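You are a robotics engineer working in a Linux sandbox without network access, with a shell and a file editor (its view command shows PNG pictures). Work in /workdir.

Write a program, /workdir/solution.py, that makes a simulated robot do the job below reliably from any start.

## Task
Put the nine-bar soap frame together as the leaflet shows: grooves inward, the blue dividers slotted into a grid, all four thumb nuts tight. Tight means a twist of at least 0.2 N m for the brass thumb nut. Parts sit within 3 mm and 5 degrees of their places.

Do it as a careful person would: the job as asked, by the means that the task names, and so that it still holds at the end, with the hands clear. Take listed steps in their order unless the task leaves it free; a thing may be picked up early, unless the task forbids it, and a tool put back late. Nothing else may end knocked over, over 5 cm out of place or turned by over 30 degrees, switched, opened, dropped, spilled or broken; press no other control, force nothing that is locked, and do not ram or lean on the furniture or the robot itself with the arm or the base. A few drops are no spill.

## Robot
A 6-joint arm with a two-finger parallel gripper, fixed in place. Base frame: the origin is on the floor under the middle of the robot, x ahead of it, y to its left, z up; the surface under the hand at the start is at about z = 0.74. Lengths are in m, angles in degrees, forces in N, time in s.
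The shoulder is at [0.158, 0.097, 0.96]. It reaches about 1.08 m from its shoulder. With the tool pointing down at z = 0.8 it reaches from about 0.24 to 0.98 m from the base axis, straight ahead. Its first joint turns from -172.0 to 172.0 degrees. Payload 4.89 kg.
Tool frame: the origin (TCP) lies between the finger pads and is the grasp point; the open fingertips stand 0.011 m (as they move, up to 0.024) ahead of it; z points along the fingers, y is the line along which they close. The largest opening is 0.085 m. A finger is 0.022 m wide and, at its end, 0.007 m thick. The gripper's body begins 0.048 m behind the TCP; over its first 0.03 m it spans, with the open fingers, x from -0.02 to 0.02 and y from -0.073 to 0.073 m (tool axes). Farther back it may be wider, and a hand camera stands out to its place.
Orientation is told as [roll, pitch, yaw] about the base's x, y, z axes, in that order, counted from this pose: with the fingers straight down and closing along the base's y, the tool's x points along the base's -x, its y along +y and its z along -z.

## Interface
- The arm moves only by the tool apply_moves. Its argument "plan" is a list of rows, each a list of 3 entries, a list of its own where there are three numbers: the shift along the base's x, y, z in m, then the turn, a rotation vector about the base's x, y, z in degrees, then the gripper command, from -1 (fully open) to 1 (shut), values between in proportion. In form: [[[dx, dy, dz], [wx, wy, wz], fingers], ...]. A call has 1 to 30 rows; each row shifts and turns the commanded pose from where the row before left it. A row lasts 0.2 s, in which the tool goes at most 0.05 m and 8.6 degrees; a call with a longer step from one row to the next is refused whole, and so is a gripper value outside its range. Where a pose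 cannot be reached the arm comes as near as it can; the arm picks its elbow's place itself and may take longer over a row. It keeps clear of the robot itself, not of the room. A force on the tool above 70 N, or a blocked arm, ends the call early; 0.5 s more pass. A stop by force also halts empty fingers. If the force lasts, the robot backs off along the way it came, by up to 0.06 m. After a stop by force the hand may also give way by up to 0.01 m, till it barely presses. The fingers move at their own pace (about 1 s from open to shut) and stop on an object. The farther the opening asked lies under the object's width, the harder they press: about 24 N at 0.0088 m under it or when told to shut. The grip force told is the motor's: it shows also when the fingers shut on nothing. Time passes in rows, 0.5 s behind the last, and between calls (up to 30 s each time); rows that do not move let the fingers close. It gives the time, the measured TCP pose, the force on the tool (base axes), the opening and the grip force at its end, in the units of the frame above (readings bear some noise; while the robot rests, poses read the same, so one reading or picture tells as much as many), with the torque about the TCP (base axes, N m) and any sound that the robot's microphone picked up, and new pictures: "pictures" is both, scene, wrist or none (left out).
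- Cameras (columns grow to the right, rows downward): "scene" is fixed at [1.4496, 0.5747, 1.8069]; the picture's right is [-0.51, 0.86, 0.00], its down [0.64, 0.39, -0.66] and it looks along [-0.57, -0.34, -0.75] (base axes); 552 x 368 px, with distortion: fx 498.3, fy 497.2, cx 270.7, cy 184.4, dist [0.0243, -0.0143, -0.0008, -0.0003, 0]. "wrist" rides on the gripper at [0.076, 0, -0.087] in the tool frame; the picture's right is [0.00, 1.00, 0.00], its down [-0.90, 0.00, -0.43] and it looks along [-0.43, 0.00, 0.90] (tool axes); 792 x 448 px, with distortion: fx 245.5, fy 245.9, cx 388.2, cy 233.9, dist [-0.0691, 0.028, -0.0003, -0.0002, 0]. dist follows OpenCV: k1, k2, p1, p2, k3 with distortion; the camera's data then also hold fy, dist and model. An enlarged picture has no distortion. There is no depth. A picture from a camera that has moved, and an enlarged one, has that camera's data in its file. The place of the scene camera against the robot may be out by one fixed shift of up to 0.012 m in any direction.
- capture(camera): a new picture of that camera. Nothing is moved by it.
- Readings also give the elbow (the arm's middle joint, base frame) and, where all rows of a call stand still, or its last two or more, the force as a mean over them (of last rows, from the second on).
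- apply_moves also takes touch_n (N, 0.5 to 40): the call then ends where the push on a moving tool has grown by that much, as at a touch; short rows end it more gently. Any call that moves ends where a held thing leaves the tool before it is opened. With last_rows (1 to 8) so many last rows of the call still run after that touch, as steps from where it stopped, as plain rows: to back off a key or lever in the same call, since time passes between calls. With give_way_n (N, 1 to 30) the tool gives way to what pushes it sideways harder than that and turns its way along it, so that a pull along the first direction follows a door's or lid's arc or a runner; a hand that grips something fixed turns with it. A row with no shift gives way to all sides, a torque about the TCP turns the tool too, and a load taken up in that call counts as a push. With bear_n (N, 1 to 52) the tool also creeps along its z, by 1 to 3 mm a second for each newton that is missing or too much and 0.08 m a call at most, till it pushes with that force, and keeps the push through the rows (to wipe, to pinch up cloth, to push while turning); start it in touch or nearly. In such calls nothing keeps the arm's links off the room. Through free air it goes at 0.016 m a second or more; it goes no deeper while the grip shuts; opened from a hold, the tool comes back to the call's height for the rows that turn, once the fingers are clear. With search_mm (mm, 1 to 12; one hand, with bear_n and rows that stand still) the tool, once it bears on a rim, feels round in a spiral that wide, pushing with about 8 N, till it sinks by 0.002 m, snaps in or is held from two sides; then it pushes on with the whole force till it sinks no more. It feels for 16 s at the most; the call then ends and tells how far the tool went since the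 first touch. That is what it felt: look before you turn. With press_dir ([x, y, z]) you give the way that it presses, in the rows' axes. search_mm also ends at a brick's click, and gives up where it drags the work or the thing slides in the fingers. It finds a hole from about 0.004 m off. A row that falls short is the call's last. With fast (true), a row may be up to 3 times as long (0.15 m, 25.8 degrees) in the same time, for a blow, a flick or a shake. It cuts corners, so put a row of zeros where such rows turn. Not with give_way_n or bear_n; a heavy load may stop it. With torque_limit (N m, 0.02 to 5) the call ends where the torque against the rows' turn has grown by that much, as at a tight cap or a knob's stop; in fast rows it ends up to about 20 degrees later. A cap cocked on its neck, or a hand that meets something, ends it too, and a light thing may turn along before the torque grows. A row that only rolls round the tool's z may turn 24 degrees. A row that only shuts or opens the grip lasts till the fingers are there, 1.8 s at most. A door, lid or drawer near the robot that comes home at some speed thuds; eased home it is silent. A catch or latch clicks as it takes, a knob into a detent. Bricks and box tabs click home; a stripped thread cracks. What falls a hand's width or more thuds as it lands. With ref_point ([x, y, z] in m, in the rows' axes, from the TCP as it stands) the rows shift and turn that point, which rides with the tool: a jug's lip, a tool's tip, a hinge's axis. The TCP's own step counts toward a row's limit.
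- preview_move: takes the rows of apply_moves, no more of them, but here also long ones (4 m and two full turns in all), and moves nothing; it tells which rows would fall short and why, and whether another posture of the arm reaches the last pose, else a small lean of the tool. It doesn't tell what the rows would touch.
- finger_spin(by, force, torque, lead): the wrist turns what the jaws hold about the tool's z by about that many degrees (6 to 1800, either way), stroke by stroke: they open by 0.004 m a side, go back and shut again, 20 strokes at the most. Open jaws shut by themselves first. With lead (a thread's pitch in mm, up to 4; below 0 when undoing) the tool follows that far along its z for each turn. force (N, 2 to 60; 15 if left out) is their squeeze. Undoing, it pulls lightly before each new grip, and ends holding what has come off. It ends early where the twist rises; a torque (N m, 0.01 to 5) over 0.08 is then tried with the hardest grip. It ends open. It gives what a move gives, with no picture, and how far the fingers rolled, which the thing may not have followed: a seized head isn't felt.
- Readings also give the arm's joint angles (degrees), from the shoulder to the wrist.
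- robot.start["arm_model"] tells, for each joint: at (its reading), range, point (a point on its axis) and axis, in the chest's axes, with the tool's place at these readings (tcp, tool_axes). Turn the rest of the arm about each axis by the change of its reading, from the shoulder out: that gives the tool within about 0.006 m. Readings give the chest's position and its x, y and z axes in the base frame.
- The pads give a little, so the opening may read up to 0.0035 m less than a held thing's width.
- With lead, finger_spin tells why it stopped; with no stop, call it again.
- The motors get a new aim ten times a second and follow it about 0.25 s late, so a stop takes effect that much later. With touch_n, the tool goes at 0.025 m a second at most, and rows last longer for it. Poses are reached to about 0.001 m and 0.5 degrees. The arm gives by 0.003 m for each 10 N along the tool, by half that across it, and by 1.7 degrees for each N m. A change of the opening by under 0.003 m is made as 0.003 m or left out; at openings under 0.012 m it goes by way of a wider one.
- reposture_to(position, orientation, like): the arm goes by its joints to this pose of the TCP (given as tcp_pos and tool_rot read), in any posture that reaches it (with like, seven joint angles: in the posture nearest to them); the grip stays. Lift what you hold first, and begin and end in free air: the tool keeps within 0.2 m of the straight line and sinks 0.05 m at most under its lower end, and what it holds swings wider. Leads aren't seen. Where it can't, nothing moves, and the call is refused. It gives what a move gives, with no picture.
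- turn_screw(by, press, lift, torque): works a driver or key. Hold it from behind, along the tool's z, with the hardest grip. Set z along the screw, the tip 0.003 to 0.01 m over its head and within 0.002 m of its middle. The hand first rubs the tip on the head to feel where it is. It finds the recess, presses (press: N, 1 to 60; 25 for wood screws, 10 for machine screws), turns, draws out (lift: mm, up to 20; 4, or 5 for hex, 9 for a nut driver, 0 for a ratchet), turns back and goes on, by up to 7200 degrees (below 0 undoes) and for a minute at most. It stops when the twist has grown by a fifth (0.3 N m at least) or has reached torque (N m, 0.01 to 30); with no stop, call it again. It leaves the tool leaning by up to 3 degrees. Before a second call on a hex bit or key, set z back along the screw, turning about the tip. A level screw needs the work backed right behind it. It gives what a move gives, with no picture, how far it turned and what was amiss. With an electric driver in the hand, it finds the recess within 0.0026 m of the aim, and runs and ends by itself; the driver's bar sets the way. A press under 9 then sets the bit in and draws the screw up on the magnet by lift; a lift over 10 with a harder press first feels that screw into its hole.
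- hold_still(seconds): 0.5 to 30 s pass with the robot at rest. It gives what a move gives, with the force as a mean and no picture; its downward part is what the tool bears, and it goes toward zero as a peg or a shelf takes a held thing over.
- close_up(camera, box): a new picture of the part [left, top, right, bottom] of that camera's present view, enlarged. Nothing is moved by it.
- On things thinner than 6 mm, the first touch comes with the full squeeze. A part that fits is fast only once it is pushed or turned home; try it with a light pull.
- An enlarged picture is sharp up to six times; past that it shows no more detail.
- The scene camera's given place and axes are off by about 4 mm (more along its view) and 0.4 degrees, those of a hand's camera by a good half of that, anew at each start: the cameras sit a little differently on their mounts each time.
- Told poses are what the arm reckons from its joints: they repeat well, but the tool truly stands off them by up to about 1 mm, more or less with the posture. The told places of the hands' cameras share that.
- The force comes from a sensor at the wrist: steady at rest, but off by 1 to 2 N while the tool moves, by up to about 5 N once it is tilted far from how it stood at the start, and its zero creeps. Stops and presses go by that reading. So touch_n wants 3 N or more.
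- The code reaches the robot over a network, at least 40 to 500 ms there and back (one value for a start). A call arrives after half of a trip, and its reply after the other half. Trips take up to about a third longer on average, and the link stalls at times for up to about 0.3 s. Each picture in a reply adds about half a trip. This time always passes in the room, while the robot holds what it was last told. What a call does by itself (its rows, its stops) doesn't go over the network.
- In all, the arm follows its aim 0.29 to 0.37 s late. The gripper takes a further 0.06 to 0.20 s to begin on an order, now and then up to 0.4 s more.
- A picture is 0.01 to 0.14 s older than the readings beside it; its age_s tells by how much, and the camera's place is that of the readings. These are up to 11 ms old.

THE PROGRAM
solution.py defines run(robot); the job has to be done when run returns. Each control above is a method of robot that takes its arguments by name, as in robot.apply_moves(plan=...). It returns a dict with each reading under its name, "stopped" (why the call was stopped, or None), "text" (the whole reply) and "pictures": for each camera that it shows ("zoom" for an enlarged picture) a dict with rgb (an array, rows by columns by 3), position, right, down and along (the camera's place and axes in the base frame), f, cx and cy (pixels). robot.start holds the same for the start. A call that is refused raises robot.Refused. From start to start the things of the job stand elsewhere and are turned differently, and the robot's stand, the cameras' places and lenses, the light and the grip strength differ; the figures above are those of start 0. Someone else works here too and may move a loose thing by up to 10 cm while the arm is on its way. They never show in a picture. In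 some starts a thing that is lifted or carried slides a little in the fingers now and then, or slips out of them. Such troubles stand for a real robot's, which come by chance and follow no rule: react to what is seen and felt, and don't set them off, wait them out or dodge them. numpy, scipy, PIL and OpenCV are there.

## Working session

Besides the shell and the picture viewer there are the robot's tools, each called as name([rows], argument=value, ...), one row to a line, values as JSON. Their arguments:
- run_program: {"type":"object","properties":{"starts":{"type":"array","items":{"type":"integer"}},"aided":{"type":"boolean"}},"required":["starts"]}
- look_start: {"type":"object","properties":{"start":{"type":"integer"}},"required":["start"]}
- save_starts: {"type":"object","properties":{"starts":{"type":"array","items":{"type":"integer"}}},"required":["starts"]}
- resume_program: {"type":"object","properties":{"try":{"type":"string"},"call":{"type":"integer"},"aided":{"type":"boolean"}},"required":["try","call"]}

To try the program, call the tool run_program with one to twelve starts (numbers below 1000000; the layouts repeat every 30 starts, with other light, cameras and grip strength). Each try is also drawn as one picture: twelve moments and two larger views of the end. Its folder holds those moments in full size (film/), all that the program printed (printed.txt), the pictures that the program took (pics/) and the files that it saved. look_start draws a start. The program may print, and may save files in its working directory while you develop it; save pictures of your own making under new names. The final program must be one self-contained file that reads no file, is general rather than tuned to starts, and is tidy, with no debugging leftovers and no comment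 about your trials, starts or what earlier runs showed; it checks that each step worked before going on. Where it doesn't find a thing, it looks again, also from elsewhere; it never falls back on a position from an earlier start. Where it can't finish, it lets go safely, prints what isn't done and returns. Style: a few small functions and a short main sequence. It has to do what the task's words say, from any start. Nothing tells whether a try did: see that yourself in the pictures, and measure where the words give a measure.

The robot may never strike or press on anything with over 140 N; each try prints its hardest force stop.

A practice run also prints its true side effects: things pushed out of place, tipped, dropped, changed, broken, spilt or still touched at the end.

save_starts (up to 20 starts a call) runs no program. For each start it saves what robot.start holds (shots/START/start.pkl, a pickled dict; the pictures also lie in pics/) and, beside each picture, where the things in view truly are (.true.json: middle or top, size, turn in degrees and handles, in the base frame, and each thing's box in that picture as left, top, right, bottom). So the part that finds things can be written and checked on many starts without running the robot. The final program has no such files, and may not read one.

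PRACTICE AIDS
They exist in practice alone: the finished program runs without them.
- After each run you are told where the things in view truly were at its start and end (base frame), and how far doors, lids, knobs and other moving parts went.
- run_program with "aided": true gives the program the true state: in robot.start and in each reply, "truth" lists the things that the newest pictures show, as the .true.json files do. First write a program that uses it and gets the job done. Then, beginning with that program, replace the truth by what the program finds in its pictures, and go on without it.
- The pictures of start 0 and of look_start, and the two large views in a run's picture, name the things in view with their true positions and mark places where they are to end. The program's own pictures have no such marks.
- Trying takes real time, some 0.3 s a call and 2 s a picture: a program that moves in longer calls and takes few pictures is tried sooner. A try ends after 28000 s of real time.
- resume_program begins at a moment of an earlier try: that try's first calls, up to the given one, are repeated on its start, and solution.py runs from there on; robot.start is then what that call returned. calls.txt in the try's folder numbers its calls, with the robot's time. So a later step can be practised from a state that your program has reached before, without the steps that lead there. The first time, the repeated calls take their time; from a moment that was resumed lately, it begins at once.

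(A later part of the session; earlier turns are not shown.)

```bash
cd /workdir/dev; cat p3_vision.py p3b_fallen.py
```

```text
# ---------------------------------------------------------------- fitting edges to pictures

class View:
    """A picture with its camera; mount is the correction of the camera's told pose."""

    def __init__(self, picture, mount=None, blockers=()):
        self.image = np.asarray(picture["rgb"], np.float32)
        self.told = np.eye(4)
        self.told[:3, :3] = Rotation.from_matrix(
            np.column_stack([picture[axis] for axis in ("right", "down", "along")])).as_matrix()
        self.told[:3, 3] = picture["position"]
        self.mount = np.eye(4) if mount is None else mount
        self.focal = np.array([picture["f"], picture.get("fy", picture["f"])])
        self.centre = np.array([picture["cx"], picture["cy"]]) - 0.5
        self.lens = picture.get("dist", np.zeros(5))
        self.blockers = list(blockers)

    @property
    def pose(self):
        return self.told @ self.mount

    def pixels(self, points):
        local = carry(inverse(self.pose), points)
        depth = np.maximum(local[..., 2], 1e-3)
        x, y = np.clip(local[..., 0] / depth, -3, 3), np.clip(local[..., 1] / depth, -3, 3)
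        k1, k2, p1, p2, k3 = self.lens
        r2 = x * x + y * y
        inner = np.minimum(r2, 3.5)
        gain = 1 + inner * (k1 + inner * (k2 + inner * k3))
        bent = np.stack([x * gain + 2 * p1 * x * y + p2 * (r2 + 2 * x * x),
                         y * gain + 2 * p2 * x * y + p1 * (r2 + 2 * y * y)], axis=-1)
        return self.centre + self.focal * bent

    def shows(self, points, others=()):
        pixels = self.pixels(points)
        shown = np.all((pixels > 3) & (pixels < np.array(self.image.shape[1::-1]) - 4), axis=-1)
        for box in [*self.blockers, *others]:
            shown &= ~box.hides(place_of(self.pose), points)
        return shown


def seen_edges(view, part, others):
    """The edge samples of the part's upper faces in this view: points in its frame, pixels, and pixels per m outward."""
    edges = part.shape.edges[part.shape.edges[:, 9:12] @ part.pose[2, :3] > TURNED_UP]
    points, along, outward, face, rounding = np.split(edges, [3, 6, 9, 12], axis=1)
    ray = unit(carry(inverse(part.pose), place_of(view.pose)) - points)
    across = unit(np.cross(along, ray))
    flank = dot(ray, outward) > 0
    points = points - rounding * (outward + face) + rounding * np.where(flank[:, None], unit(outward + face), across)
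    placed = carry(part.pose, points)
    keep = view.shows(placed, others) & (dot(ray, face) > 0.15) & ~(flank & (rounding[:, 0] > 0.9 * MM))
    pixels = view.pixels(placed)
    tangent = unit(view.pixels(carry(part.pose, points + 0.1 * MM * along)) - pixels)
    step = (view.pixels(carry(part.pose, points + 0.1 * MM * across)) - pixels) / (0.1 * MM)
    step -= dot(step, tangent)[:, None] * tangent
    return points[keep], pixels[keep], step[keep]


def edge_profiles(view, colour, pixels, normals, offsets):
    """How steeply the colour falls at these offsets, in pixels, across each edge sample."""
    grey = view.image @ np.float32(colour)
    line = pixels[:, None] + offsets[:, None] * normals[:, None]
    aside = normals[:, None, ::-1] * (1, -1)
    values = np.mean([map_coordinates(grey, (line + k * aside).T[::-1], order=1, mode="nearest").T
                      for k in (-1, 0, 1)], axis=0)
    return -2 * gaussian_filter1d(values, 1.6, axis=1, order=1, mode="nearest")


def find_edges(view, part, others, reach):
    """Where the picture has the part's edges, searched within reach (m) of where they should be."""
    points, pixels, step = seen_edges(view, part, others)
    if len(points) == 0:
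        return points, pixels, step, np.zeros(0)
    normals, span = unit(step), np.maximum(np.linalg.norm(step, axis=1) * reach, 1.5)[:, None]
    offsets = np.arange(-np.ceil(span.max()) - 1, np.ceil(span.max()) + 1.1, 0.5)
    fall = np.max([edge_profiles(view, colour, pixels, normals, offsets) for colour in part.shape.colours], axis=0)
    left, middle, right = fall[:, :-2], fall[:, 1:-1], fall[:, 2:]
    peaks = (middle >= left) & (middle > right) & (np.abs(offsets[1:-1]) <= span)
    merit = np.where(peaks, np.sqrt(np.maximum(middle, 0)) * (1 - 0.6 * (offsets[1:-1] / span) ** 2), 0)
    rows, best = np.arange(len(points)), merit.argmax(axis=1)
    left, middle, right = left[rows, best], middle[rows, best], right[rows, best]
    offset = offsets[best + 1] + 0.25 * (left - right) / np.minimum(left - 2 * middle + right, -1e-6)
    trust = np.where(merit[rows, best] > 0, np.clip((middle - 1.5) / 5, 0, 1), 0)
    return points, pixels + np.clip(offset, -span[:, 0], span[:, 0])[:, None] * normals, step, trust


def nudge(change):
    """The small pose given as three shifts in mm and three turns in degrees."""
    return pose(change[:3] * MM, change[3:])


def change_of(matrix):
    return np.concatenate([place_of(matrix) / MM, turn_of(matrix)])


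def edge_equations(view, part, others, reach):
    """Misfits in mm, their weights, and their slopes for a nudge of the part and of the camera."""
    points, found, step, trust = find_edges(view, part, others, reach)
    placed, gauge = carry(part.pose, points), step / (dot(step, step)[:, None] * MM)
    pixels = view.pixels(placed)
    misfit = dot(found - pixels, gauge)
    slope = np.stack([dot(view.pixels(placed + 0.01 * MM * axis) - pixels, gauge) / 0.01 for axis in np.eye(3)], axis=1)
    slopes = []
    for frame in (part.pose, view.pose):
        local = slope @ frame[:3, :3]
        slopes.append(np.hstack([local, np.radians(np.cross(carry(inverse(frame), placed) / MM, local))]))
    pixel_size = np.linalg.norm(gauge, axis=1)
    limit = np.maximum(reach / MM, 1.2 * pixel_size)
    weight = trust * np.maximum(1 - (misfit / limit) ** 2, 0) ** 2
    return misfit, weight, 1 / (0.3 ** 2 + pixel_size ** 2), slopes[0], -slopes[1]


def all_equations(views, parts, others, reach):
    for view, part in product(views, parts):
        hiding = [*others, *(other.box() for other in parts if other is not part)]
        yield part, edge_equations(view, part, hiding, reach)


def match_of(views, parts, others=()):
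    """The shares of the lengthwise and of the crosswise edges, as far as in view, that the views bear out."""
    hits, crosswise = [], []
    for _, (_, weight, _, slopes, _) in all_equations(views, parts, others, 1.3 * MM):
        hits.extend(weight > 0.2)
        crosswise.extend(np.abs(slopes[:, 0]) > 0.4)
    hits, crosswise = np.array(hits, bool), np.array(crosswise, bool)
    return np.array([hits[group].mean() for group in (~crosswise, crosswise) if group.sum() >= 4] or [0.0])


def fit(views, parts, spread, reach=2 * MM, others=(), about=None, calibrate=False):
    """Moves the parts, as one rigid body, onto their edges in the views.

    spread tells how far (mm and degrees, about these axes or else the first part's) they may lie from their
    present pose. With calibrate the camera's mount is fitted too. Returns how well they match in the end.
    """
    start = axes = parts[0].pose if about is None else about
    mount = views[0].mount
    prior = 1 / np.concatenate([spread, [3, 3, 3, 0.4, 0.4, 0.4] if calibrate else [1e-4] * 6]) ** 2
    for now in np.geomspace(reach, 0.5 * MM, 6)[[0, 0, 1, 2, 3, 4, 5]]:
        normal = np.diag(prior)
        pull = -prior * np.concatenate([change_of(inverse(start) @ axes),
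                                        change_of(inverse(mount) @ views[0].mount)])
        for part, (misfit, weight, sharpness, of_part, of_camera) in all_equations(views, parts, others, now):
            slopes = np.hstack([of_part @ adjoint(inverse(part.pose) @ axes), of_camera])
            normal += slopes.T @ (slopes * (weight * sharpness)[:, None])
            pull += slopes.T @ (misfit * weight * sharpness)
        change = np.linalg.solve(normal, pull)
        motion = axes @ nudge(change[:6]) @ inverse(axes)
        axes = motion @ axes
        for part in parts:
            part.pose = motion @ part.pose
        for view in views if calibrate else ():
            view.mount = view.mount @ nudge(change[6:])
    return match_of(views, parts, others)


def adjoint(matrix):
    """Tells a nudge about one frame as a nudge about another; matrix is the first seen from the second."""
    rotation = matrix[:3, :3]
    lever = np.radians(np.cross(place_of(matrix) / MM, rotation.T).T)
    return np.block([[rotation, lever], [np.zeros((3, 3)), rotation]])


# ---------------------------------------------------------------- searching pictures for a part

def grid_about(centre, half, step, z):
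    offsets = np.arange(-round(half / step), round(half / step) + 1) * step
    xs, ys = np.meshgrid(centre[0] + offsets, centre[1] + offsets)
    return np.stack([xs, ys, np.full_like(xs, z)], axis=-1)


def from_above(view, points):
    """The view's colours at a grid of points."""
    pixels = view.pixels(points).astype(np.float32)
    shrink = np.linalg.norm(np.diff(pixels[len(pixels) // 2], axis=0), axis=1)[len(pixels) // 2]
    image = cv2.GaussianBlur(view.image, (0, 0), max(0.4 * shrink, 0.3))
    return cv2.remap(image, pixels[..., 0], pixels[..., 1], cv2.INTER_LINEAR)


def edge_field(views, colour, points, others):
    """For a level grid of points: the direction in which the colour falls there, up to length 1."""
    total, count = 0, 0
    for view in views:
        grey = cv2.GaussianBlur(from_above(view, points) @ np.float32(colour), (0, 0), 0.8)
        fall = -np.stack(np.gradient(grey)[::-1], axis=-1)
        shown = view.shows(points, others)[..., None]
        total = total + shown * fall / (np.linalg.norm(fall, axis=-1, keepdims=True) + 4)
        count = count + shown
    return np.float32(total / np.maximum(count, 1))


def edge_stencil(edges, yaw, step):
    """A two-channel kernel that averages an edge field along these edges, turned by yaw."""
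    edges, turn = edges[(edges[:, 2] == 0) & (edges[:, 11] == 1)], level(0, 0, 0, yaw)[:2, :2]
    spots, outward = edges[:, :2] @ turn.T / step, edges[:, 6:8] @ turn.T
    half = np.ceil(np.abs(spots).max(axis=0)).astype(int) + 1
    stencil = np.zeros((2 * half[1] + 1, 2 * half[0] + 1, 2), np.float32)
    low = np.floor(spots).astype(int)
    for corner in product((0, 1), repeat=2):
        share = np.prod(1 - np.abs(spots - low - corner), axis=1, keepdims=True)
        np.add.at(stencil, tuple((low + corner + half).T[::-1]), share * outward / len(edges))
    return stencil


def search(views, shape, centre, half, step, z=None, others=(), yaws=None, most=6):
    """The likeliest level poses of a shape within half (m) of the centre, as (score, Part), best first."""
    z = TABLE_Z + shape.rest * MM if z is None else z
    radius = shape.size[0] * MM / 2
    points = grid_about(centre, half + radius, step, z)
    field = edge_field(views, shape.colours[0], points, others)
    if yaws is None:
        yaws = [0.0] if shape is NUT else np.arange(0, 180, np.degrees(1.5 * step / radius))
    best, best_yaw = np.full(points.shape[:2], -1.0), np.zeros(points.shape[:2])
    for yaw in yaws:
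        stencil = edge_stencil(shape.edges, yaw, step)
        score = sum(cv2.filter2D(field[..., k], -1, stencil[..., k], borderType=cv2.BORDER_CONSTANT) for k in (0, 1))
        best_yaw[score > best] = yaw
        best = np.maximum(best, score)
    best[np.abs(points[..., :2] - centre[:2]).max(axis=-1) > half] = -1
    found = []
    while len(found) < most and best.max() > 0:
        spot = np.unravel_index(best.argmax(), best.shape)
        part = Part(shape, level(*points[spot], best_yaw[spot]))
        found.append((best[spot], part))
        best[part.box().distance(points) < 12 * MM] = -1
    return found


# ---------------------------------------------------------------- parts that lie any way

def poses_from(places, axes):
    poses = np.tile(np.eye(4), (len(places), 1, 1))
    poses[:, :3, :3], poses[:, :3, 3] = axes, places
    return poses


def contrast(views, shape, poses, every=4):
    """For each of the poses: how clearly the views show the upper faces of the shape there, from -1 to 1."""
    points, outward, face = (shape.edges[::every, k:k + 3] @ poses[:, :3, :3].transpose(0, 2, 1) for k in (0, 6, 9))
    upper, total = face[..., 2] > TURNED_UP, 0
    for view in views:
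        grey = view.image @ np.float32(shape.colours[0])
        inner, outer = (map_coordinates(grey, view.pixels(poses[:, None, :3, 3] + points + step * outward).T[::-1],
                                        order=1, mode="nearest").T for step in (-1.5 * MM, 1.5 * MM))
        total = total + (inner - outer) / (np.abs(inner - outer) + 15)
    return np.sum(total * upper, axis=1) / np.maximum(upper.sum(axis=1), 1) / len(views)


def line_in_space(views, view, line):
    """The pose of a straight edge that one view shows as if it lay level: where the other views agree most."""
    eye, ends = place_of(view.pose), carry(line.pose, [(-0.06, 0, 0), (0.06, 0, 0)])
    heights = np.array([(z - rise, z + rise) for z in np.arange(TABLE_Z, TABLE_Z + 0.125, 4 * MM)
                        for rise in np.arange(-0.03, 0.031, 3 * MM)])
    ends = eye + (ends - eye) * ((heights - eye[2]) / (ends[:, 2] - eye[2]))[..., None]
    along = unit(ends[:, 1] - ends[:, 0])
    inward = unit(np.cross(UP, along))
    poses = poses_from(ends.mean(axis=1), np.stack([along, inward, np.cross(along, inward)], axis=-1))
    return poses[contrast(views, line.shape, poses, 2).argmax()]


def wall_at_line(views, shape, line):
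    """The contrast of the wall that has one of its long upper edges on this line, and that wall."""
    _, width, height = np.multiply(shape.size, MM)
    corners = np.array(list(product([0], (-width / 2, width / 2), (-height, 0))))
    poses = []
    for roll in (pose(turn=(angle, 0, 0)) for angle in range(-150, 151, 6) if not 0 < abs(angle) < 30):
        corner = max(carry(roll, corners), key=lambda corner: corner[2] - 2 * corner[1])
        poses += [line @ pose((shift, 0, 0) - corner) @ roll for shift in np.arange(-0.06, 0.061, 3 * MM)]
    scores = contrast(views, shape, np.array(poses))
    return scores.max(), Part(shape, poses[scores.argmax()])


def walls_by_lines(views, shape, centre, half, known):
    """Guesses at a wall, from the long straight edges that no known thing explains."""
    length = 0.8 * shape.size[0]
    line = Shape("edge", (length, 2, 2), shape.colours, edge((-length / 2, 0, 0), (length / 2, 0, 0)), 0)
    masks, guesses = [Box(box.pose, box.half + 2 * MM) for box in map(Part.box, known)], []
    for view in views:
        for _, seen in search([view], line, centre, half, 2 * MM, others=masks, yaws=np.arange(0, 360, 1.5), most=10):
            guesses.append(wall_at_line(views, shape, line_in_space(views, view, seen)))
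    return [part for _, part in sorted(guesses, key=lambda guess: -guess[0])[:10]]


def tints_in(view, shape, known):
    """The pixels that clearly have a nut's or a divider's colour, those that may, and those of no known such thing."""
    image = cv2.GaussianBlur(view.image, (0, 0), 1) * view.image.mean() / np.median(view.image, axis=(0, 1))
    yellow, red, light = (image @ np.float32(weights) for weights in ((-1, 2, -1), (1, 0, -1), (1, 1, 1)))
    explained = np.zeros(red.shape, np.uint8)
    for part in known:
        if part.shape is LEAFLET or part.shape.colours == shape.colours:
            corners = view.pixels(part.corners(2.5, (2.5, -2.5 - part.shape.size[2])))
            cv2.fillConvexPoly(explained, cv2.convexHull(np.int32(corners)), 1)
    if shape is NUT:
        brass = np.minimum(yellow, red) > np.maximum(25, 0.085 * light)
        return brass, (red > 22) & (yellow > 0.16 * red), explained == 0
    blue = -red > 0.05 * light + 8
    return blue, blue, cv2.erode(1 - explained, np.ones((3, 3))) > 0


def tinted_spot(views, tints, centre, half, least):
    """The point, at any height, where the views show the most of the tint, if over the least share; or None."""
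    best = None
    for z in np.arange(TABLE_Z + 0.002, TABLE_Z + 0.12, 8 * MM):
        points = grid_about(centre, half, 3 * MM, z)
        seen = [cv2.remap(np.float32(clear & unknown), np.float32(view.pixels(points)), None, cv2.INTER_NEAREST)
                for view, (clear, _, unknown) in zip(views, tints)]
        share = cv2.blur(np.mean(seen, axis=0), (9, 9))
        if share.max() > least:
            best, least = points[np.unravel_index(share.argmax(), share.shape)], share.max()
    return best


def by_outline(views, shape, centre, half, known):
    """The nut or divider whose outline, in all the views, fits an unexplained patch of its colour, and the misfit."""
    tints = [tints_in(view, shape, known) for view in views]
    if (spot := tinted_spot(views, tints, centre, half, 0.15)) is None:
        return None, np.inf
    fan, reaches = compass(24)[:, :2].T, {}
    for view, (_, tinted, unknown) in zip(views, tints):
        patches = cv2.connectedComponents(np.uint8(tinted))[1].T * unknown.T
        if len(pixels := np.argwhere(patches)):
            nearest = pixels[np.linalg.norm(pixels - view.pixels(spot), axis=1).argmin()]
            reaches[view] = (np.argwhere(patches == patches[tuple(nearest)]) @ fan).max(axis=0)
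    top = pose((0, 0, shape.size[2] * MM / 2))
    hull = Part(shape, top).corners(0, (0, -shape.size[2])) if shape in DIVIDERS else np.vstack(
        [circle((0, 0, z), radius, 24)[:, :3] for z, radius in ((7.5, 13), (-1.5, 13), (-8, 6))])

    def misfit(change):
        points = carry(pose(spot + change[:3] * MM, change[3:]), hull)
        return np.concatenate([(view.pixels(points) @ fan).max(axis=0) - reach for view, reach in reaches.items()])

    starts = [change_of(level(0, 0, 0, yaw) @ pose(turn=(roll, 0, 0)))
              for yaw in range(-180, 180, 60) for roll in (25, 80, 140)]
    best = min((least_squares(misfit, start, loss="cauchy", f_scale=2, max_nfev=60) for start in starts),
               key=lambda found: found.cost)
    note('outline', round(best.cost), best.x)  #DBG
    return Part(shape, pose(spot + best.x[:3] * MM, best.x[3:]) @ top), best.cost


def fit_freely(views, part, others):
    """Fits a part that lies any way, and scores the fit.

    How a standing divider leans can't be told from its narrow top. What counts with a divider are its ends and slots.
    """
    on_edge = part.shape in DIVIDERS and abs(part.pose[2, 1]) < TURNED_UP
    match = fit(views, [part], (5, 5, 5, 0.01 if on_edge else 8, 4, 4), 5 * MM, others)
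    return (match[-1] if part.shape in DIVIDERS else match.min()) + contrast(views, part.shape, part.pose[None], 1)[0]


def stray_bar(views, shape, centre, half, known):
    """A wall or divider that lies any way, or None. A divider's outline counts for more than its top alone."""
    guesses = [(0, part) for _, part in search(views, shape, centre, half, 2 * MM, most=4)]
    if shape in WALLS:
        guesses += [(0, part) for part in walls_by_lines(views, shape, centre, half, known)]
    elif outlined := by_outline(views, shape, centre, half, known)[0]:
        guesses += [(0.15, outlined.flipped((roll, 0, 0))) for roll in (0, 180)]
    boxes, best, least = [part.box() for part in known], None, 1.2
    for bonus, part in guesses:
        score, points = bonus + fit_freely(views, part, boxes), part.box().surface(8 * MM)
        is_free = all(box.distance(points).min() > -6 * MM and part.box().distance(place_of(box.pose)) > 0
                      for box in boxes)
        if score > least and is_free and points[:, 2].min() > TABLE_Z - 10 * MM:
            best, least = part, score
    note('stray', shape.name, round(least, 2), best and (best.middle(), turn_of(best.pose)))  #DBG
    return best


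def stray_nut(views, centre, half, known, surely):
    """A thumb nut that lies any way, or None. Its upper face tells which way up it is; on its side, its outline."""
    outlined, misfit = by_outline(views, NUT, centre, half, known)
    if not outlined:
        return None
    for start in (pose(outlined.middle() + 8 * MM * UP), outlined.pose):
        ways = [Part(NUT, start), Part(NUT, start @ pose((0, 0, -10 * MM), (0, 180, 0)))]
        matches = [fit(views, [way], (5, 5, 5, 0.01, 0.01, 0.01), 5 * MM, [part.box() for part in known]).mean()
                   for way in ways]
        note('stray nut', np.array(matches))  #DBG
        if max(matches) > GOOD_MATCH:
            return ways[1] if matches[1] > matches[0] + 0.1 else ways[0]
    return None if surely and misfit > 450 else outlined


def stray_part(views, shape, centre, half, known, surely=False):
    if shape is NUT:
        return stray_nut(views, centre, half, known, surely)
    return stray_bar(views, shape, centre, half, known)


def as_it_fell(views, wall, before):
    """A wall that lies on its side, with the grooves where they are seen, and turned the least from its pose before."""
    wall = wall if wall.pose[2, 1] > 0 else wall.flipped((180, 0, 0))
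    face = wall.box().pose @ pose((0, wall.shape.size[1] * MM / 2, 0), (-90, 0, 0))
    strip = carry(face, grid_about((0, 0), 45 * MM, MM, 0)[30:61])
    shade = np.mean([from_above(view, strip) for view in views], axis=(0, 1, 3))
    note('grooves', np.min(shade / gaussian_filter1d(shade, 5)))  #DBG
    wall = wall if np.min(shade / gaussian_filter1d(shade, 5)) < 0.95 else wall.flipped((180, 0, 0))
    return max(wall, wall.flipped((0, 180, 0)), key=lambda way: np.sum(way.pose[:3, :3] * before[:3, :3]))


def come_to_rest(part):
    """Sets a part that was found to lie nearly flat on the table or on the base exactly so."""
    points, middle = part.corners(0, (0, -part.shape.size[2])), part.middle()
    axis = np.abs(part.pose[2, :3]).argmax()
    turn = np.degrees(np.cross(part.pose[:3, axis] * np.sign(part.pose[2, axis]), UP))
    for floor in (TABLE_Z, TABLE_Z + BASE.rest * MM):
        motion = pose((*middle[:2], floor + part.shape.size[axis] * MM / 2), turn) @ pose(-middle)
        if np.linalg.norm(carry(motion, points) - points, axis=1).max() < 3.5 * MM:
            part.pose = motion @ part.pose
```

```bash
cd /workdir/dev; cat p4_arm.py p5_cam.py p6_plan.py
```

```text
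# ---------------------------------------------------------------- the arm

POINTING_DOWN = pose(turn=(0, 180, 0))
UPPER_ARM, FOREARM, WRIST_ASIDE, WRIST_AHEAD, HAND_LENGTH = 0.425, 0.392, 0.134, 0.1, 0.242
LINK_RADIUS, ROLL_RANGE = 0.042, 169
NUT_Z, CLEAR_Z, LOW_LOOK_Z, OVER_LEAFLET_Z = 0.765, 0.845, 0.9, 1.08
FELL_SHORT = "it fell short"


def hand_down(position, yaw, lean=(0, 0, 0)):
    """The tool's pose with the fingers down, leant by a rotation vector and then turned by yaw."""
    return level(*position, yaw) @ pose(turn=lean) @ POINTING_DOWN


def yaw_and_lean(tool):
    lean = unit(np.cross(-UP, tool[:3, 2])) * tilt_of(tool)
    yaw = yaw_of(pose(turn=-lean) @ tool @ POINTING_DOWN)
    return yaw, carry(level(0, 0, 0, -yaw), lean)


@dataclass
class Posture:
    """How the arm stands for a pose of the tool."""
    slack: float
    swing: float
    roll: float
    links: np.ndarray

    def is_possible(self):
        return 5 * MM < self.slack < 0.62 and abs(self.swing) < 165 and abs(self.roll) < ROLL_RANGE


class Arm:
    """Moves the robot and keeps its last readings."""

    def __init__(self, robot):
        self.robot, self.reply = robot, robot.start
        self.shoulder = np.add(robot.start["chest position"], robot.start["arm_model"]["point"][0])
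        self.aim, self.opening = self.tool, 0.03

    @property
    def tool(self):
        turn = Rotation.from_euler("xyz", self.reply["tool_rot"], degrees=True).as_rotvec(degrees=True)
        return pose(self.reply["tcp_pos"], turn) @ POINTING_DOWN

    @property
    def width(self):
        return self.reply["grip_width"]

    def posture(self, tool):
        """The reach left over, the first and last joint's angles, and points along the forearm and wrist."""
        ahead, fingers = tool[:3, 2], tool[:3, 1]
        centre = place_of(tool) - HAND_LENGTH * ahead
        x, y, _ = centre - self.shoulder
        swing = np.arctan2(y, x) - np.arcsin(min(WRIST_ASIDE / np.hypot(x, y), 1))
        aside = np.array([-np.sin(swing), np.cos(swing), 0])
        outward = unit(np.cross(ahead, aside))
        knee = centre - WRIST_AHEAD * outward
        hinge = knee - WRIST_ASIDE * aside
        span = np.linalg.norm(hinge - self.shoulder)
        line = (hinge - self.shoulder) / span
        foot = (span ** 2 + UPPER_ARM ** 2 - FOREARM ** 2) / (2 * span)
        elbow = self.shoulder + foot * line + np.sqrt(max(UPPER_ARM ** 2 - foot ** 2, 0)) * np.cross(line, aside)
        roll = np.arctan2(fingers @ outward, fingers @ np.cross(outward, ahead))
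        links = through([elbow, hinge, knee - 0.15 * aside, knee, centre, centre + 0.14 * ahead], 0.02)
        return Posture(UPPER_ARM + FOREARM - span, np.degrees(swing), np.degrees(roll), links)

    def drawn_in(self, tool, slack=10 * MM):
        """The pose, drawn toward the shoulder till the arm has this much reach left over."""
        while self.posture(tool).slack < slack:
            tool = moved(tool, 2 * MM * unit((self.shoulder - place_of(tool)) * (1, 1, 0)))
        return tool

    def within_reach(self, tool):
        """The pose, drawn in and turned as far as the arm needs."""
        tool = self.drawn_in(tool)
        roll = self.posture(tool).roll
        return tool @ pose(turn=(0, 0, np.clip(roll, -ROLL_RANGE, ROLL_RANGE) - roll))

    def path(self, start, goal, step=0.04):
        """Poses along a line, as straight as the arm reaches; the hand turns the way that its last joint allows."""
        ends = []
        for tool in (start, goal):
            (yaw, lean), posture = yaw_and_lean(tool), self.posture(tool)
            free_yaw = posture.swing - posture.roll
            ends.append(np.array([*place_of(tool), free_yaw + wrapped(yaw - free_yaw), *lean]))
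        change = ends[1] - ends[0]
        count = max(np.linalg.norm(change[:3]) / step, (abs(change[3]) + np.linalg.norm(change[4:])) / 8)
        between = [hand_down(v[:3], v[3], v[4:]) for v in np.linspace(*ends, int(count) + 2)[1:-1]]
        return [*(self.drawn_in(tool, 2 * MM) for tool in between), goal]

    def follow(self, poses, openings=None, **options):
        """Goes through the poses, with these openings of the fingers. Returns why it stopped early, or None."""
        rows = []
        for goal, self.opening in zip(poses, openings or len(poses) * [self.opening]):
            shift, turn = place_of(goal) - place_of(self.aim), turn_of(goal @ inverse(self.aim))
            count = int(max(np.linalg.norm(shift) / 0.049, np.linalg.norm(turn) / 8.5)) + 1
            shift, turn = np.round(shift / count, 4), np.round(turn / count, 2)
            rows += count * [[shift.tolist(), turn.tolist(), float(np.clip(1 - self.opening / 0.0425, -1, 1))]]
            self.aim = moved(self.aim, count * shift, count * turn)
        for first in range(0, len(rows), 30):
            self.reply = self.robot.apply_moves(plan=rows[first:first + 30], **options)
            if self.reply["stopped"]:
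                self.aim = self.tool
                return self.reply["stopped"]
        return None

    def move(self, *goals, step=0.04, **options):
        """Goes from goal to goal. Returns why it did not get to the last, or None."""
        poses = [self.aim]
        for goal in goals:
            poses += self.path(poses[-1], goal, step)
        stopped = self.follow(poses[1:] + 2 * poses[-1:], **options)
        off = change_of(inverse(self.aim) @ self.tool)
        if np.linalg.norm(off[:3]) > 4 or np.linalg.norm(off[3:]) > 2:
            self.aim, stopped = self.tool, stopped or FELL_SHORT
            note('SHORT', off)  #DBG
        return stopped

    def settle(self, goal, tolerance=(0.2, 0.2, 1.0, 0.11, 0.11, 0.11)):
        """Brings the tool to the goal within the tolerance (mm and degrees, in its own axes).

        The motors make no step under 1 mm or half a degree, and so each move ends a little off, by
        chance. An axis that is off is stepped away and back till it lands well; the others stay put.
        """
        self.move(goal)
        for attempt in range(24):
            off = change_of(inverse(goal) @ self.tool)
            wrong = np.abs(off) > np.multiply(tolerance, 1 + attempt / 24)
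            if not wrong.any():
                break
            aim = self.aim @ nudge(-0.3 * off * wrong)
            away = aim @ nudge(np.multiply(wrong, (2, 2, -2, 1.1, 1.1, 1.1)) * (1 + attempt * 0.13 % 0.5))
            self.follow([moved(away, 4 * MM * wrong[4] * UP), aim, aim, aim])
        note('settle', attempt, off)  #DBG

    def set_opening(self, opening):
        self.opening = opening
        return self.follow([self.aim])

    def rise_to(self, height, step=0.04):
        """Goes up to this height: straight, as far as the arm reaches."""
        way = max(height - self.aim[2, 3], 0)
        rises = [*np.linspace(0, way, int(way / step) + 2)[1:], way, way]
        self.follow([self.within_reach(moved(self.aim, rise * UP)) for rise in rises])

    def press(self, force, **options):
        """Pushes along the fingers with this force. Returns how far the tool sank."""
        start = self.tool[2, 3]
        first = self.tool  #DBG
        self.follow(20 * [self.aim], bear_n=force, **options)
        self.aim = self.tool
        note('press', change_of(inverse(first) @ self.tool), self.reply['ft_force'], self.reply['stopped'], self.reply['text'].split('chest axes')[-1][55:])  #DBG
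        return start - self.tool[2, 3]

    def spin(self, degrees, torque):
        """Screws on what stands between the fingers. Returns the twist at which it stopped, in N m, or 0."""
        self.reply = self.robot.finger_spin(by=degrees, force=50, torque=torque, lead=PITCH)
        self.aim, self.opening = self.tool, self.width
        note('spin', self.reply['fingers rolled'], self.reply['strokes'], self.reply['stopped'], self.reply['tcp_pos'], self.reply['tool_rot'], self.width)  #DBG
        why = self.reply["stopped"] or ""
        slipped_at = re.search(r"([\d.]+) N m", why)
        return torque if "torque asked" in why else float(slipped_at[1]) if slipped_at else 0.0


# ---------------------------------------------------------------- the hand's camera

class Eye:
    """The camera on the hand, with the correction of its mount."""

    def __init__(self, arm):
        self.arm, self.mount = arm, np.eye(4)
        self.picture = arm.robot.start["pictures"]["wrist"]
        self.seat = inverse(arm.tool) @ View(self.picture).told

    def tool_in(self, view):
        return view.told @ inverse(self.seat)

    def look(self, points=None):
        """An enlarged picture of these points, or of all that lies ahead of the fingers."""
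        height, width = self.picture["rgb"].shape[:2]
        box = np.array([0, 0, width, 0.8 * height])
        if points is not None:
            plain = View(self.picture, self.mount)
            plain.told = self.arm.tool @ self.seat
            pixels = plain.pixels(points)
            low, high = np.clip([pixels.min(axis=0) - 12, pixels.max(axis=0) + 12], box[:2], box[2:])
            size = np.maximum(high - low, (width / 6, height / 6))
            corner = np.clip((low + high - size) / 2, 0, (width, height) - size)
            box = np.concatenate([corner, corner + size])
        reply = self.arm.robot.close_up(camera="wrist", box=[int(v) for v in box])
        view = View(reply["pictures"]["zoom"], self.mount)
        # The camera's told place is not quite in step with the tool's; what counts is the tool's.
        view.told = moved(view.told, place_of(self.arm.tool) - place_of(self.tool_in(view)))
        view.blockers = hand_blocks(self.tool_in(view), self.arm.width)
        return view


def hand_blocks(tool, opening):
    """Blocks that cover the gripper."""
    gap, tip = opening / MM / 2, 25
    blocks = [block(tool, (-24, 24), (-75, 75), (-75, -45))]
    for side in (-1, 1):
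        blocks += [block(tool, (-13, 13), (side * (gap - 1), side * (gap + 11)), (-20, tip)),
                   block(tool, (-21, 21), (side * min(gap - 1, 12), side * (gap + 42)), (-45, -14))]
    return blocks


# ---------------------------------------------------------------- choosing a grasp

LIFT = 0.065
PAD, PLAY = 11, 6  # mm: half the width of a finger, and the room between an open finger and the part
MOST_LEAN, MOST_LEAN_AT_REST = 72, 62


def fingertip(gap):
    """How far (mm) the fingertips stand ahead of the TCP when each is this far from the middle."""
    return np.sqrt(57 ** 2 - (gap - 5) ** 2) - 32.5


@lru_cache
def hand_points(opening):
    """Points on the outside of the gripper and its camera, in the tool's frame."""
    gap = opening / MM / 2
    tip = fingertip(gap)
    finger = through([(PAD, gap, tip), (PAD, gap + 7, tip), (PAD, gap + 13, tip - 37), (20, gap + 31, tip - 48),
                      (20, gap + 31, tip - 58), (20, 68, -75), (38, 45, -95)], 4)
    outline = np.vstack([finger, through([(20, gap + 13, -48), (20, 0, -48), (38, 0, -85)], 6)])
    camera = list(product(range(56, 100, 8), range(-32, 40, 8), [-72]))
    return np.vstack([camera, *(outline * (x, y, 1) for x in (-1, -0.5, 0, 0.5, 1) for y in (-1, 1))]) * MM


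def backed(tool, distance):
    return tool @ pose((0, 0, -distance))


def lean_of(tool):
    return np.degrees(np.arccos(np.clip(-tool[2, 2], -1, 1)))


def aligned(part):
    """How shut fingers hold a part that has this pose in the tool's frame: centred, and flat between the pads."""
    if part.shape is NUT:
        part = part.flipped((0, 0, np.degrees(np.arctan2(-part.pose[1, 0], part.pose[1, 1]))))
    axis = np.abs(part.pose[1, :3]).argmax()
    turn = np.degrees(np.cross(part.pose[:3, axis] * np.sign(part.pose[1, axis]), (0, 1, 0)))
    return pose(part.middle() * (1, 0, 1), turn) @ pose(-part.middle()) @ part.pose


@dataclass
class Grasp:
    """Takes a block from its top by its y sides: shifted along it, leant across it by tip and along it by rake.

    A tipped grasp hooks the block's upper edge, and the closing fingers roll the block into line with them.
    """
    box: Box
    along: float
    tip: float
    rake: float

    def lean(self):
        tip, rake = np.radians([self.tip, self.rake])
        backward = np.sin(rake), -np.cos(rake) * np.sin(tip), np.cos(rake) * np.cos(tip)
        return np.degrees(np.arccos(np.clip(self.box.pose[2, :3] @ backward, -1, 1)))

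    def effort(self):
        return 0.65 * abs(self.tip) + 0.35 * self.lean() + 0.2 * abs(self.along)

    def width(self):
        return 2 * self.box.half[1]

    def hooked_edge(self):
        return self.box.pose @ pose(self.box.half * (0, np.copysign(1, self.tip), 1) + (self.along * MM, 0, 0))

    def hand(self):
        """The tool's pose and its opening."""
        _, width, height = 2 * self.box.half / MM
        angles = np.radians(np.abs([self.tip, self.rake]))
        (cos_tip, cos_rake), (sin_tip, sin_rake) = np.cos(angles), np.sin(angles)
        depth = min(31 - 0.3 * abs(self.tip), max(height - 3, 2) * cos_tip - (width + PLAY + 7 * cos_tip) * sin_tip)
        gap = ((width + PLAY + depth * sin_tip) / cos_tip + PLAY) / 2
        pads = np.array([0, -np.copysign(gap - PLAY, self.tip), PAD * (cos_rake + sin_rake) - depth]) * MM
        tool = self.hooked_edge() @ pose(turn=(self.tip, 0, 0)) @ pose(pads, (0, self.rake, 0)) @ POINTING_DOWN
        return backed(tool, (fingertip(gap) - PAD) * MM), 2 * gap * MM

    def grip(self, part, tool):
        """The pose that the part gets in the frame of this tool."""
        edge = self.hooked_edge()
        return aligned(Part(part.shape, inverse(tool) @ edge @ pose(turn=(self.tip, 0, 0)) @ inverse(edge) @ part.pose))


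def grasps_of(part):
    """The ways to take a part as it lies: a nut across its diameter, a bar by its faces or by its edges.

    Only the corners of the pads get a hold on the thin edges of a divider.
    """
    if part.shape is NUT:
        (x, y, _), tilt = part.pose[:3, 2], tilt_of(part.pose)
        yaws = np.degrees(np.arctan2(y, x)) + (np.arange(0, 360, 15) if tilt < 8 else np.array([0, 180]))
        half = part.box().half + 5 * MM * np.sin(np.radians(tilt)) * UP
        return [Grasp(Box(level(*part.middle(), yaw), half), along, 0, rake)
                for yaw, along, rake in product(yaws, (0,) if tilt < 8 else (-8, 0, 8), range(-60, 61, 5))]
    grasps = []
    for roll, yaw in product((0, 90, 180, -90), (0, 180)):
        box = part.box().turned((roll, 0, 0)).turned((0, 0, yaw))
        by_faces, faces_up = roll % 180 == 0, box.pose[2, 2] > 0.8
        alongs, tips, rakes = range(-45, 46, 15), [0], range(-48, 49, 6)
        if part.shape in DIVIDERS:
            alongs = (-15, 50, -55, 85, -85) if part.shape is LONG_DIVIDER else (0, -52, 52)
            if by_faces:
                tips, rakes = ([0], range(-21, 22, 3)) if faces_up else (range(-50, 51, 5), [0])
            else:
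                rakes = [rake for rake in rakes if abs(rake) >= 18]
        elif by_faces and faces_up:
            tips, rakes = range(-44, 45, 4), range(-30, 31, 6)
        elif part.shape in WALLS:
            tips = (-8, -4, 0, 4, 8)
        grasps += [Grasp(box, *choice) for choice in product(alongs, tips, rakes)]
    return [grasp for grasp in grasps if grasp.lean() < MOST_LEAN]


def stances(shape):
    """The poses in which a part can rest on the origin, each with a price for the steps that then remain.

    A regrasp turns a part by a quarter: a wall from flat to on end to upright, a nut from upside down to
    its side, where it is let go just over the table, to upright. A divider that lies flat on a narrow ledge
    can be scooped up by its faces.
    """
    on_end, flat = [(0, 90, 0), (0, -90, 0)], [(90, 0, 0), (-90, 0, 0)]
    nearer, farther = (on_end, flat) if shape in WALLS else (on_end, [(0, 180, 0)]) if shape is NUT else (flat, [])
    half, found = np.multiply(shape.size, MM / 2), []
    for price, turns in ((0, [(0, 0, 0)]), (100, nearer), (200, farther)):
        drop = 3.4 * MM * (shape is NUT and price == 100)
        found += [(price, pose((np.abs(pose(turn=turn)[2, :3]) @ half + drop) * UP, turn) @ pose(half * UP))
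                  for turn in turns]
    return found


def outlook(stances, grip, opening):
    """The price of the best of the stances into which a part can be brought with this grip."""
    tools = [(price, place @ inverse(grip)) for price, place in stances]
    return min((price + 0.35 * lean_of(tool) for price, tool in tools
                if lean_of(tool) < MOST_LEAN_AT_REST and carry(tool, hand_points(opening))[:, 2].min() > 0),
               default=np.inf)


@dataclass
class Obstacles:
    """A tree of points on the things to keep away from, and the base, which like the table may be all but touched."""
    tree: cKDTree
    base: Box

    def gaps(self, points, most):
        return np.minimum(self.tree.query(points, distance_upper_bound=most)[0], most)

    def room(self, arm, tool, opening):
        """How far the hand and the wrist keep from them."""
        hand, links = carry(tool, hand_points(opening)), arm.posture(tool).links
        return min(self.gaps(hand, 0.02).min(), 3 * min(hand[:, 2].min() - TABLE_Z, self.base.distance(hand).min()),
                   self.gaps(links, 0.07).min() - LINK_RADIUS - 5 * MM)


def tightness(arm, tool, opening, part, obstacles):
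    """The price of bringing the open hand in to this pose, round the part."""
    tools = [backed(tool, distance) for distance in (0, 0.015, 0.035, LIFT)]
    if not all(arm.posture(tool).is_possible() for tool in tools):
        return np.inf
    if part.shape is not NUT and part.box().distance(carry(tool, hand_points(opening))).min() < 3 * MM:
        return np.inf
    room = min(obstacles.room(arm, tool, opening) for tool in tools) / MM
    tightness.room = room  #DBG
    return 0.5 * max(12 - room, 0) + 10 * max(6 - room, 0) if room > 1.5 else np.inf


def cheapest_first(offers):
    """The choices among these pairs of a price and a choice that are possible at all, by their price."""
    return [choice for price, choice in sorted(offers, key=lambda offer: offer[0]) if price < np.inf]


def best_grasp(arm, part, obstacles, surcharge=lambda tool, grip: 0):
    """The price of the cheapest grasp, with what has to follow it and the surcharge on it; and that grasp."""
    least, best, rests = np.inf, None, stances(part.shape)
    for grasp in sorted(grasps_of(part), key=Grasp.effort):
        if grasp.effort() >= least:
            break
        tool, opening = grasp.hand()
        grip = grasp.grip(part, tool)
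        price = grasp.effort() + outlook(rests, grip, grasp.width() + 2 * PLAY * MM)
        if price < least:
            price += tightness(arm, tool, opening, part, obstacles)
        if price < least and (price := price + surcharge(tool, grip)) < least:
            least, best = price, grasp
            best.room, best.cost = tightness.room, price  #DBG
    return least, best


def fingertips_on(spot, yaw, lean):
    """The pose in which the lowest edge of the shut fingers lies on this spot."""
    tool = hand_down((0, 0, 0), yaw, lean)
    points = carry(tool, hand_points(0))
    return moved(tool, spot - points[points[:, 2] < points[:, 2].min() + 1 * MM].mean(axis=0))


def best_drag(arm, part, obstacles):
    """A pose of the shut hand just over a part, and the shift by which it is best dragged; or None."""
    points, up = part.box().surface(0.01), np.abs(part.pose[2, :3]).argmax()
    if part.shape in DIVIDERS and abs(part.pose[2, 1]) < TURNED_UP:
        return None
    upper = points[(points - part.middle()) @ part.pose[:3, up] * part.pose[2, up] > 0]
    untouched = upper[obstacles.gaps(upper, 0.01) > 2.5 * MM]

    def room(shift):
        gaps, middle = obstacles.gaps(points + shift, 0.06), part.middle() + shift
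        too_far = (max(np.linalg.norm(middle - arm.shoulder) - 0.8, 0)
                   + max(np.linalg.norm(middle - place_of(obstacles.base.pose)) - 0.22, 0))
        return 2 * min(gaps.min(), 0.02) + gaps.mean() - too_far

    def price(way):
        shifts = through([0 * way, way], 2 * MM)
        bumps = max(np.sum(obstacles.gaps(untouched + shift, 0.01) < 2 * MM) for shift in shifts)
        is_barred = bumps > 1 + len(upper) / 40
        return np.inf if is_barred else 0.01 * bumps - room(way) - room(way / 2) / 2 - room(way / 5) / 2

    alongs = (0, -0.2, 0.2, -0.4, 0.4) if up and part.shape is not NUT else (0,)
    leans = [(0, 0, 0), *(angle * way for angle in (20, 40, 55, 68) for way in compass(4))]
    touches = []
    for along, yaw, lean in product(alongs, range(0, 360, 30), leans):
        spot = carry(part.box().pose, (along * part.shape.size[0] * MM, 0, 0)) + (part.box().half[up] + 5 * MM) * UP
        tool = fingertips_on(spot, yaw, lean)
        touches.append((100 * abs(along) + lean_of(tool) + tightness(arm, tool, 0, part, obstacles), tool))
    ways = [length * way for length in (0.02, 0.04, 0.06, 0.09)
            for way in carry(level(0, 0, 0, yaw_of(part.pose)), compass(12))]
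    drags = []
    for way in cheapest_first((price(way), way) for way in ways):
        dragged = Part(part.shape, moved(part.pose, way))
        for tool in cheapest_first(touches) if len(drags) < 12 else ():
            if tightness(arm, moved(tool, way), 0, dragged, obstacles) < np.inf:
                drags.append((tool, way))
                if best_grasp(arm, dragged, obstacles)[1]:
                    return drags[-1]
                break
    return drags[0] if drags else None
```

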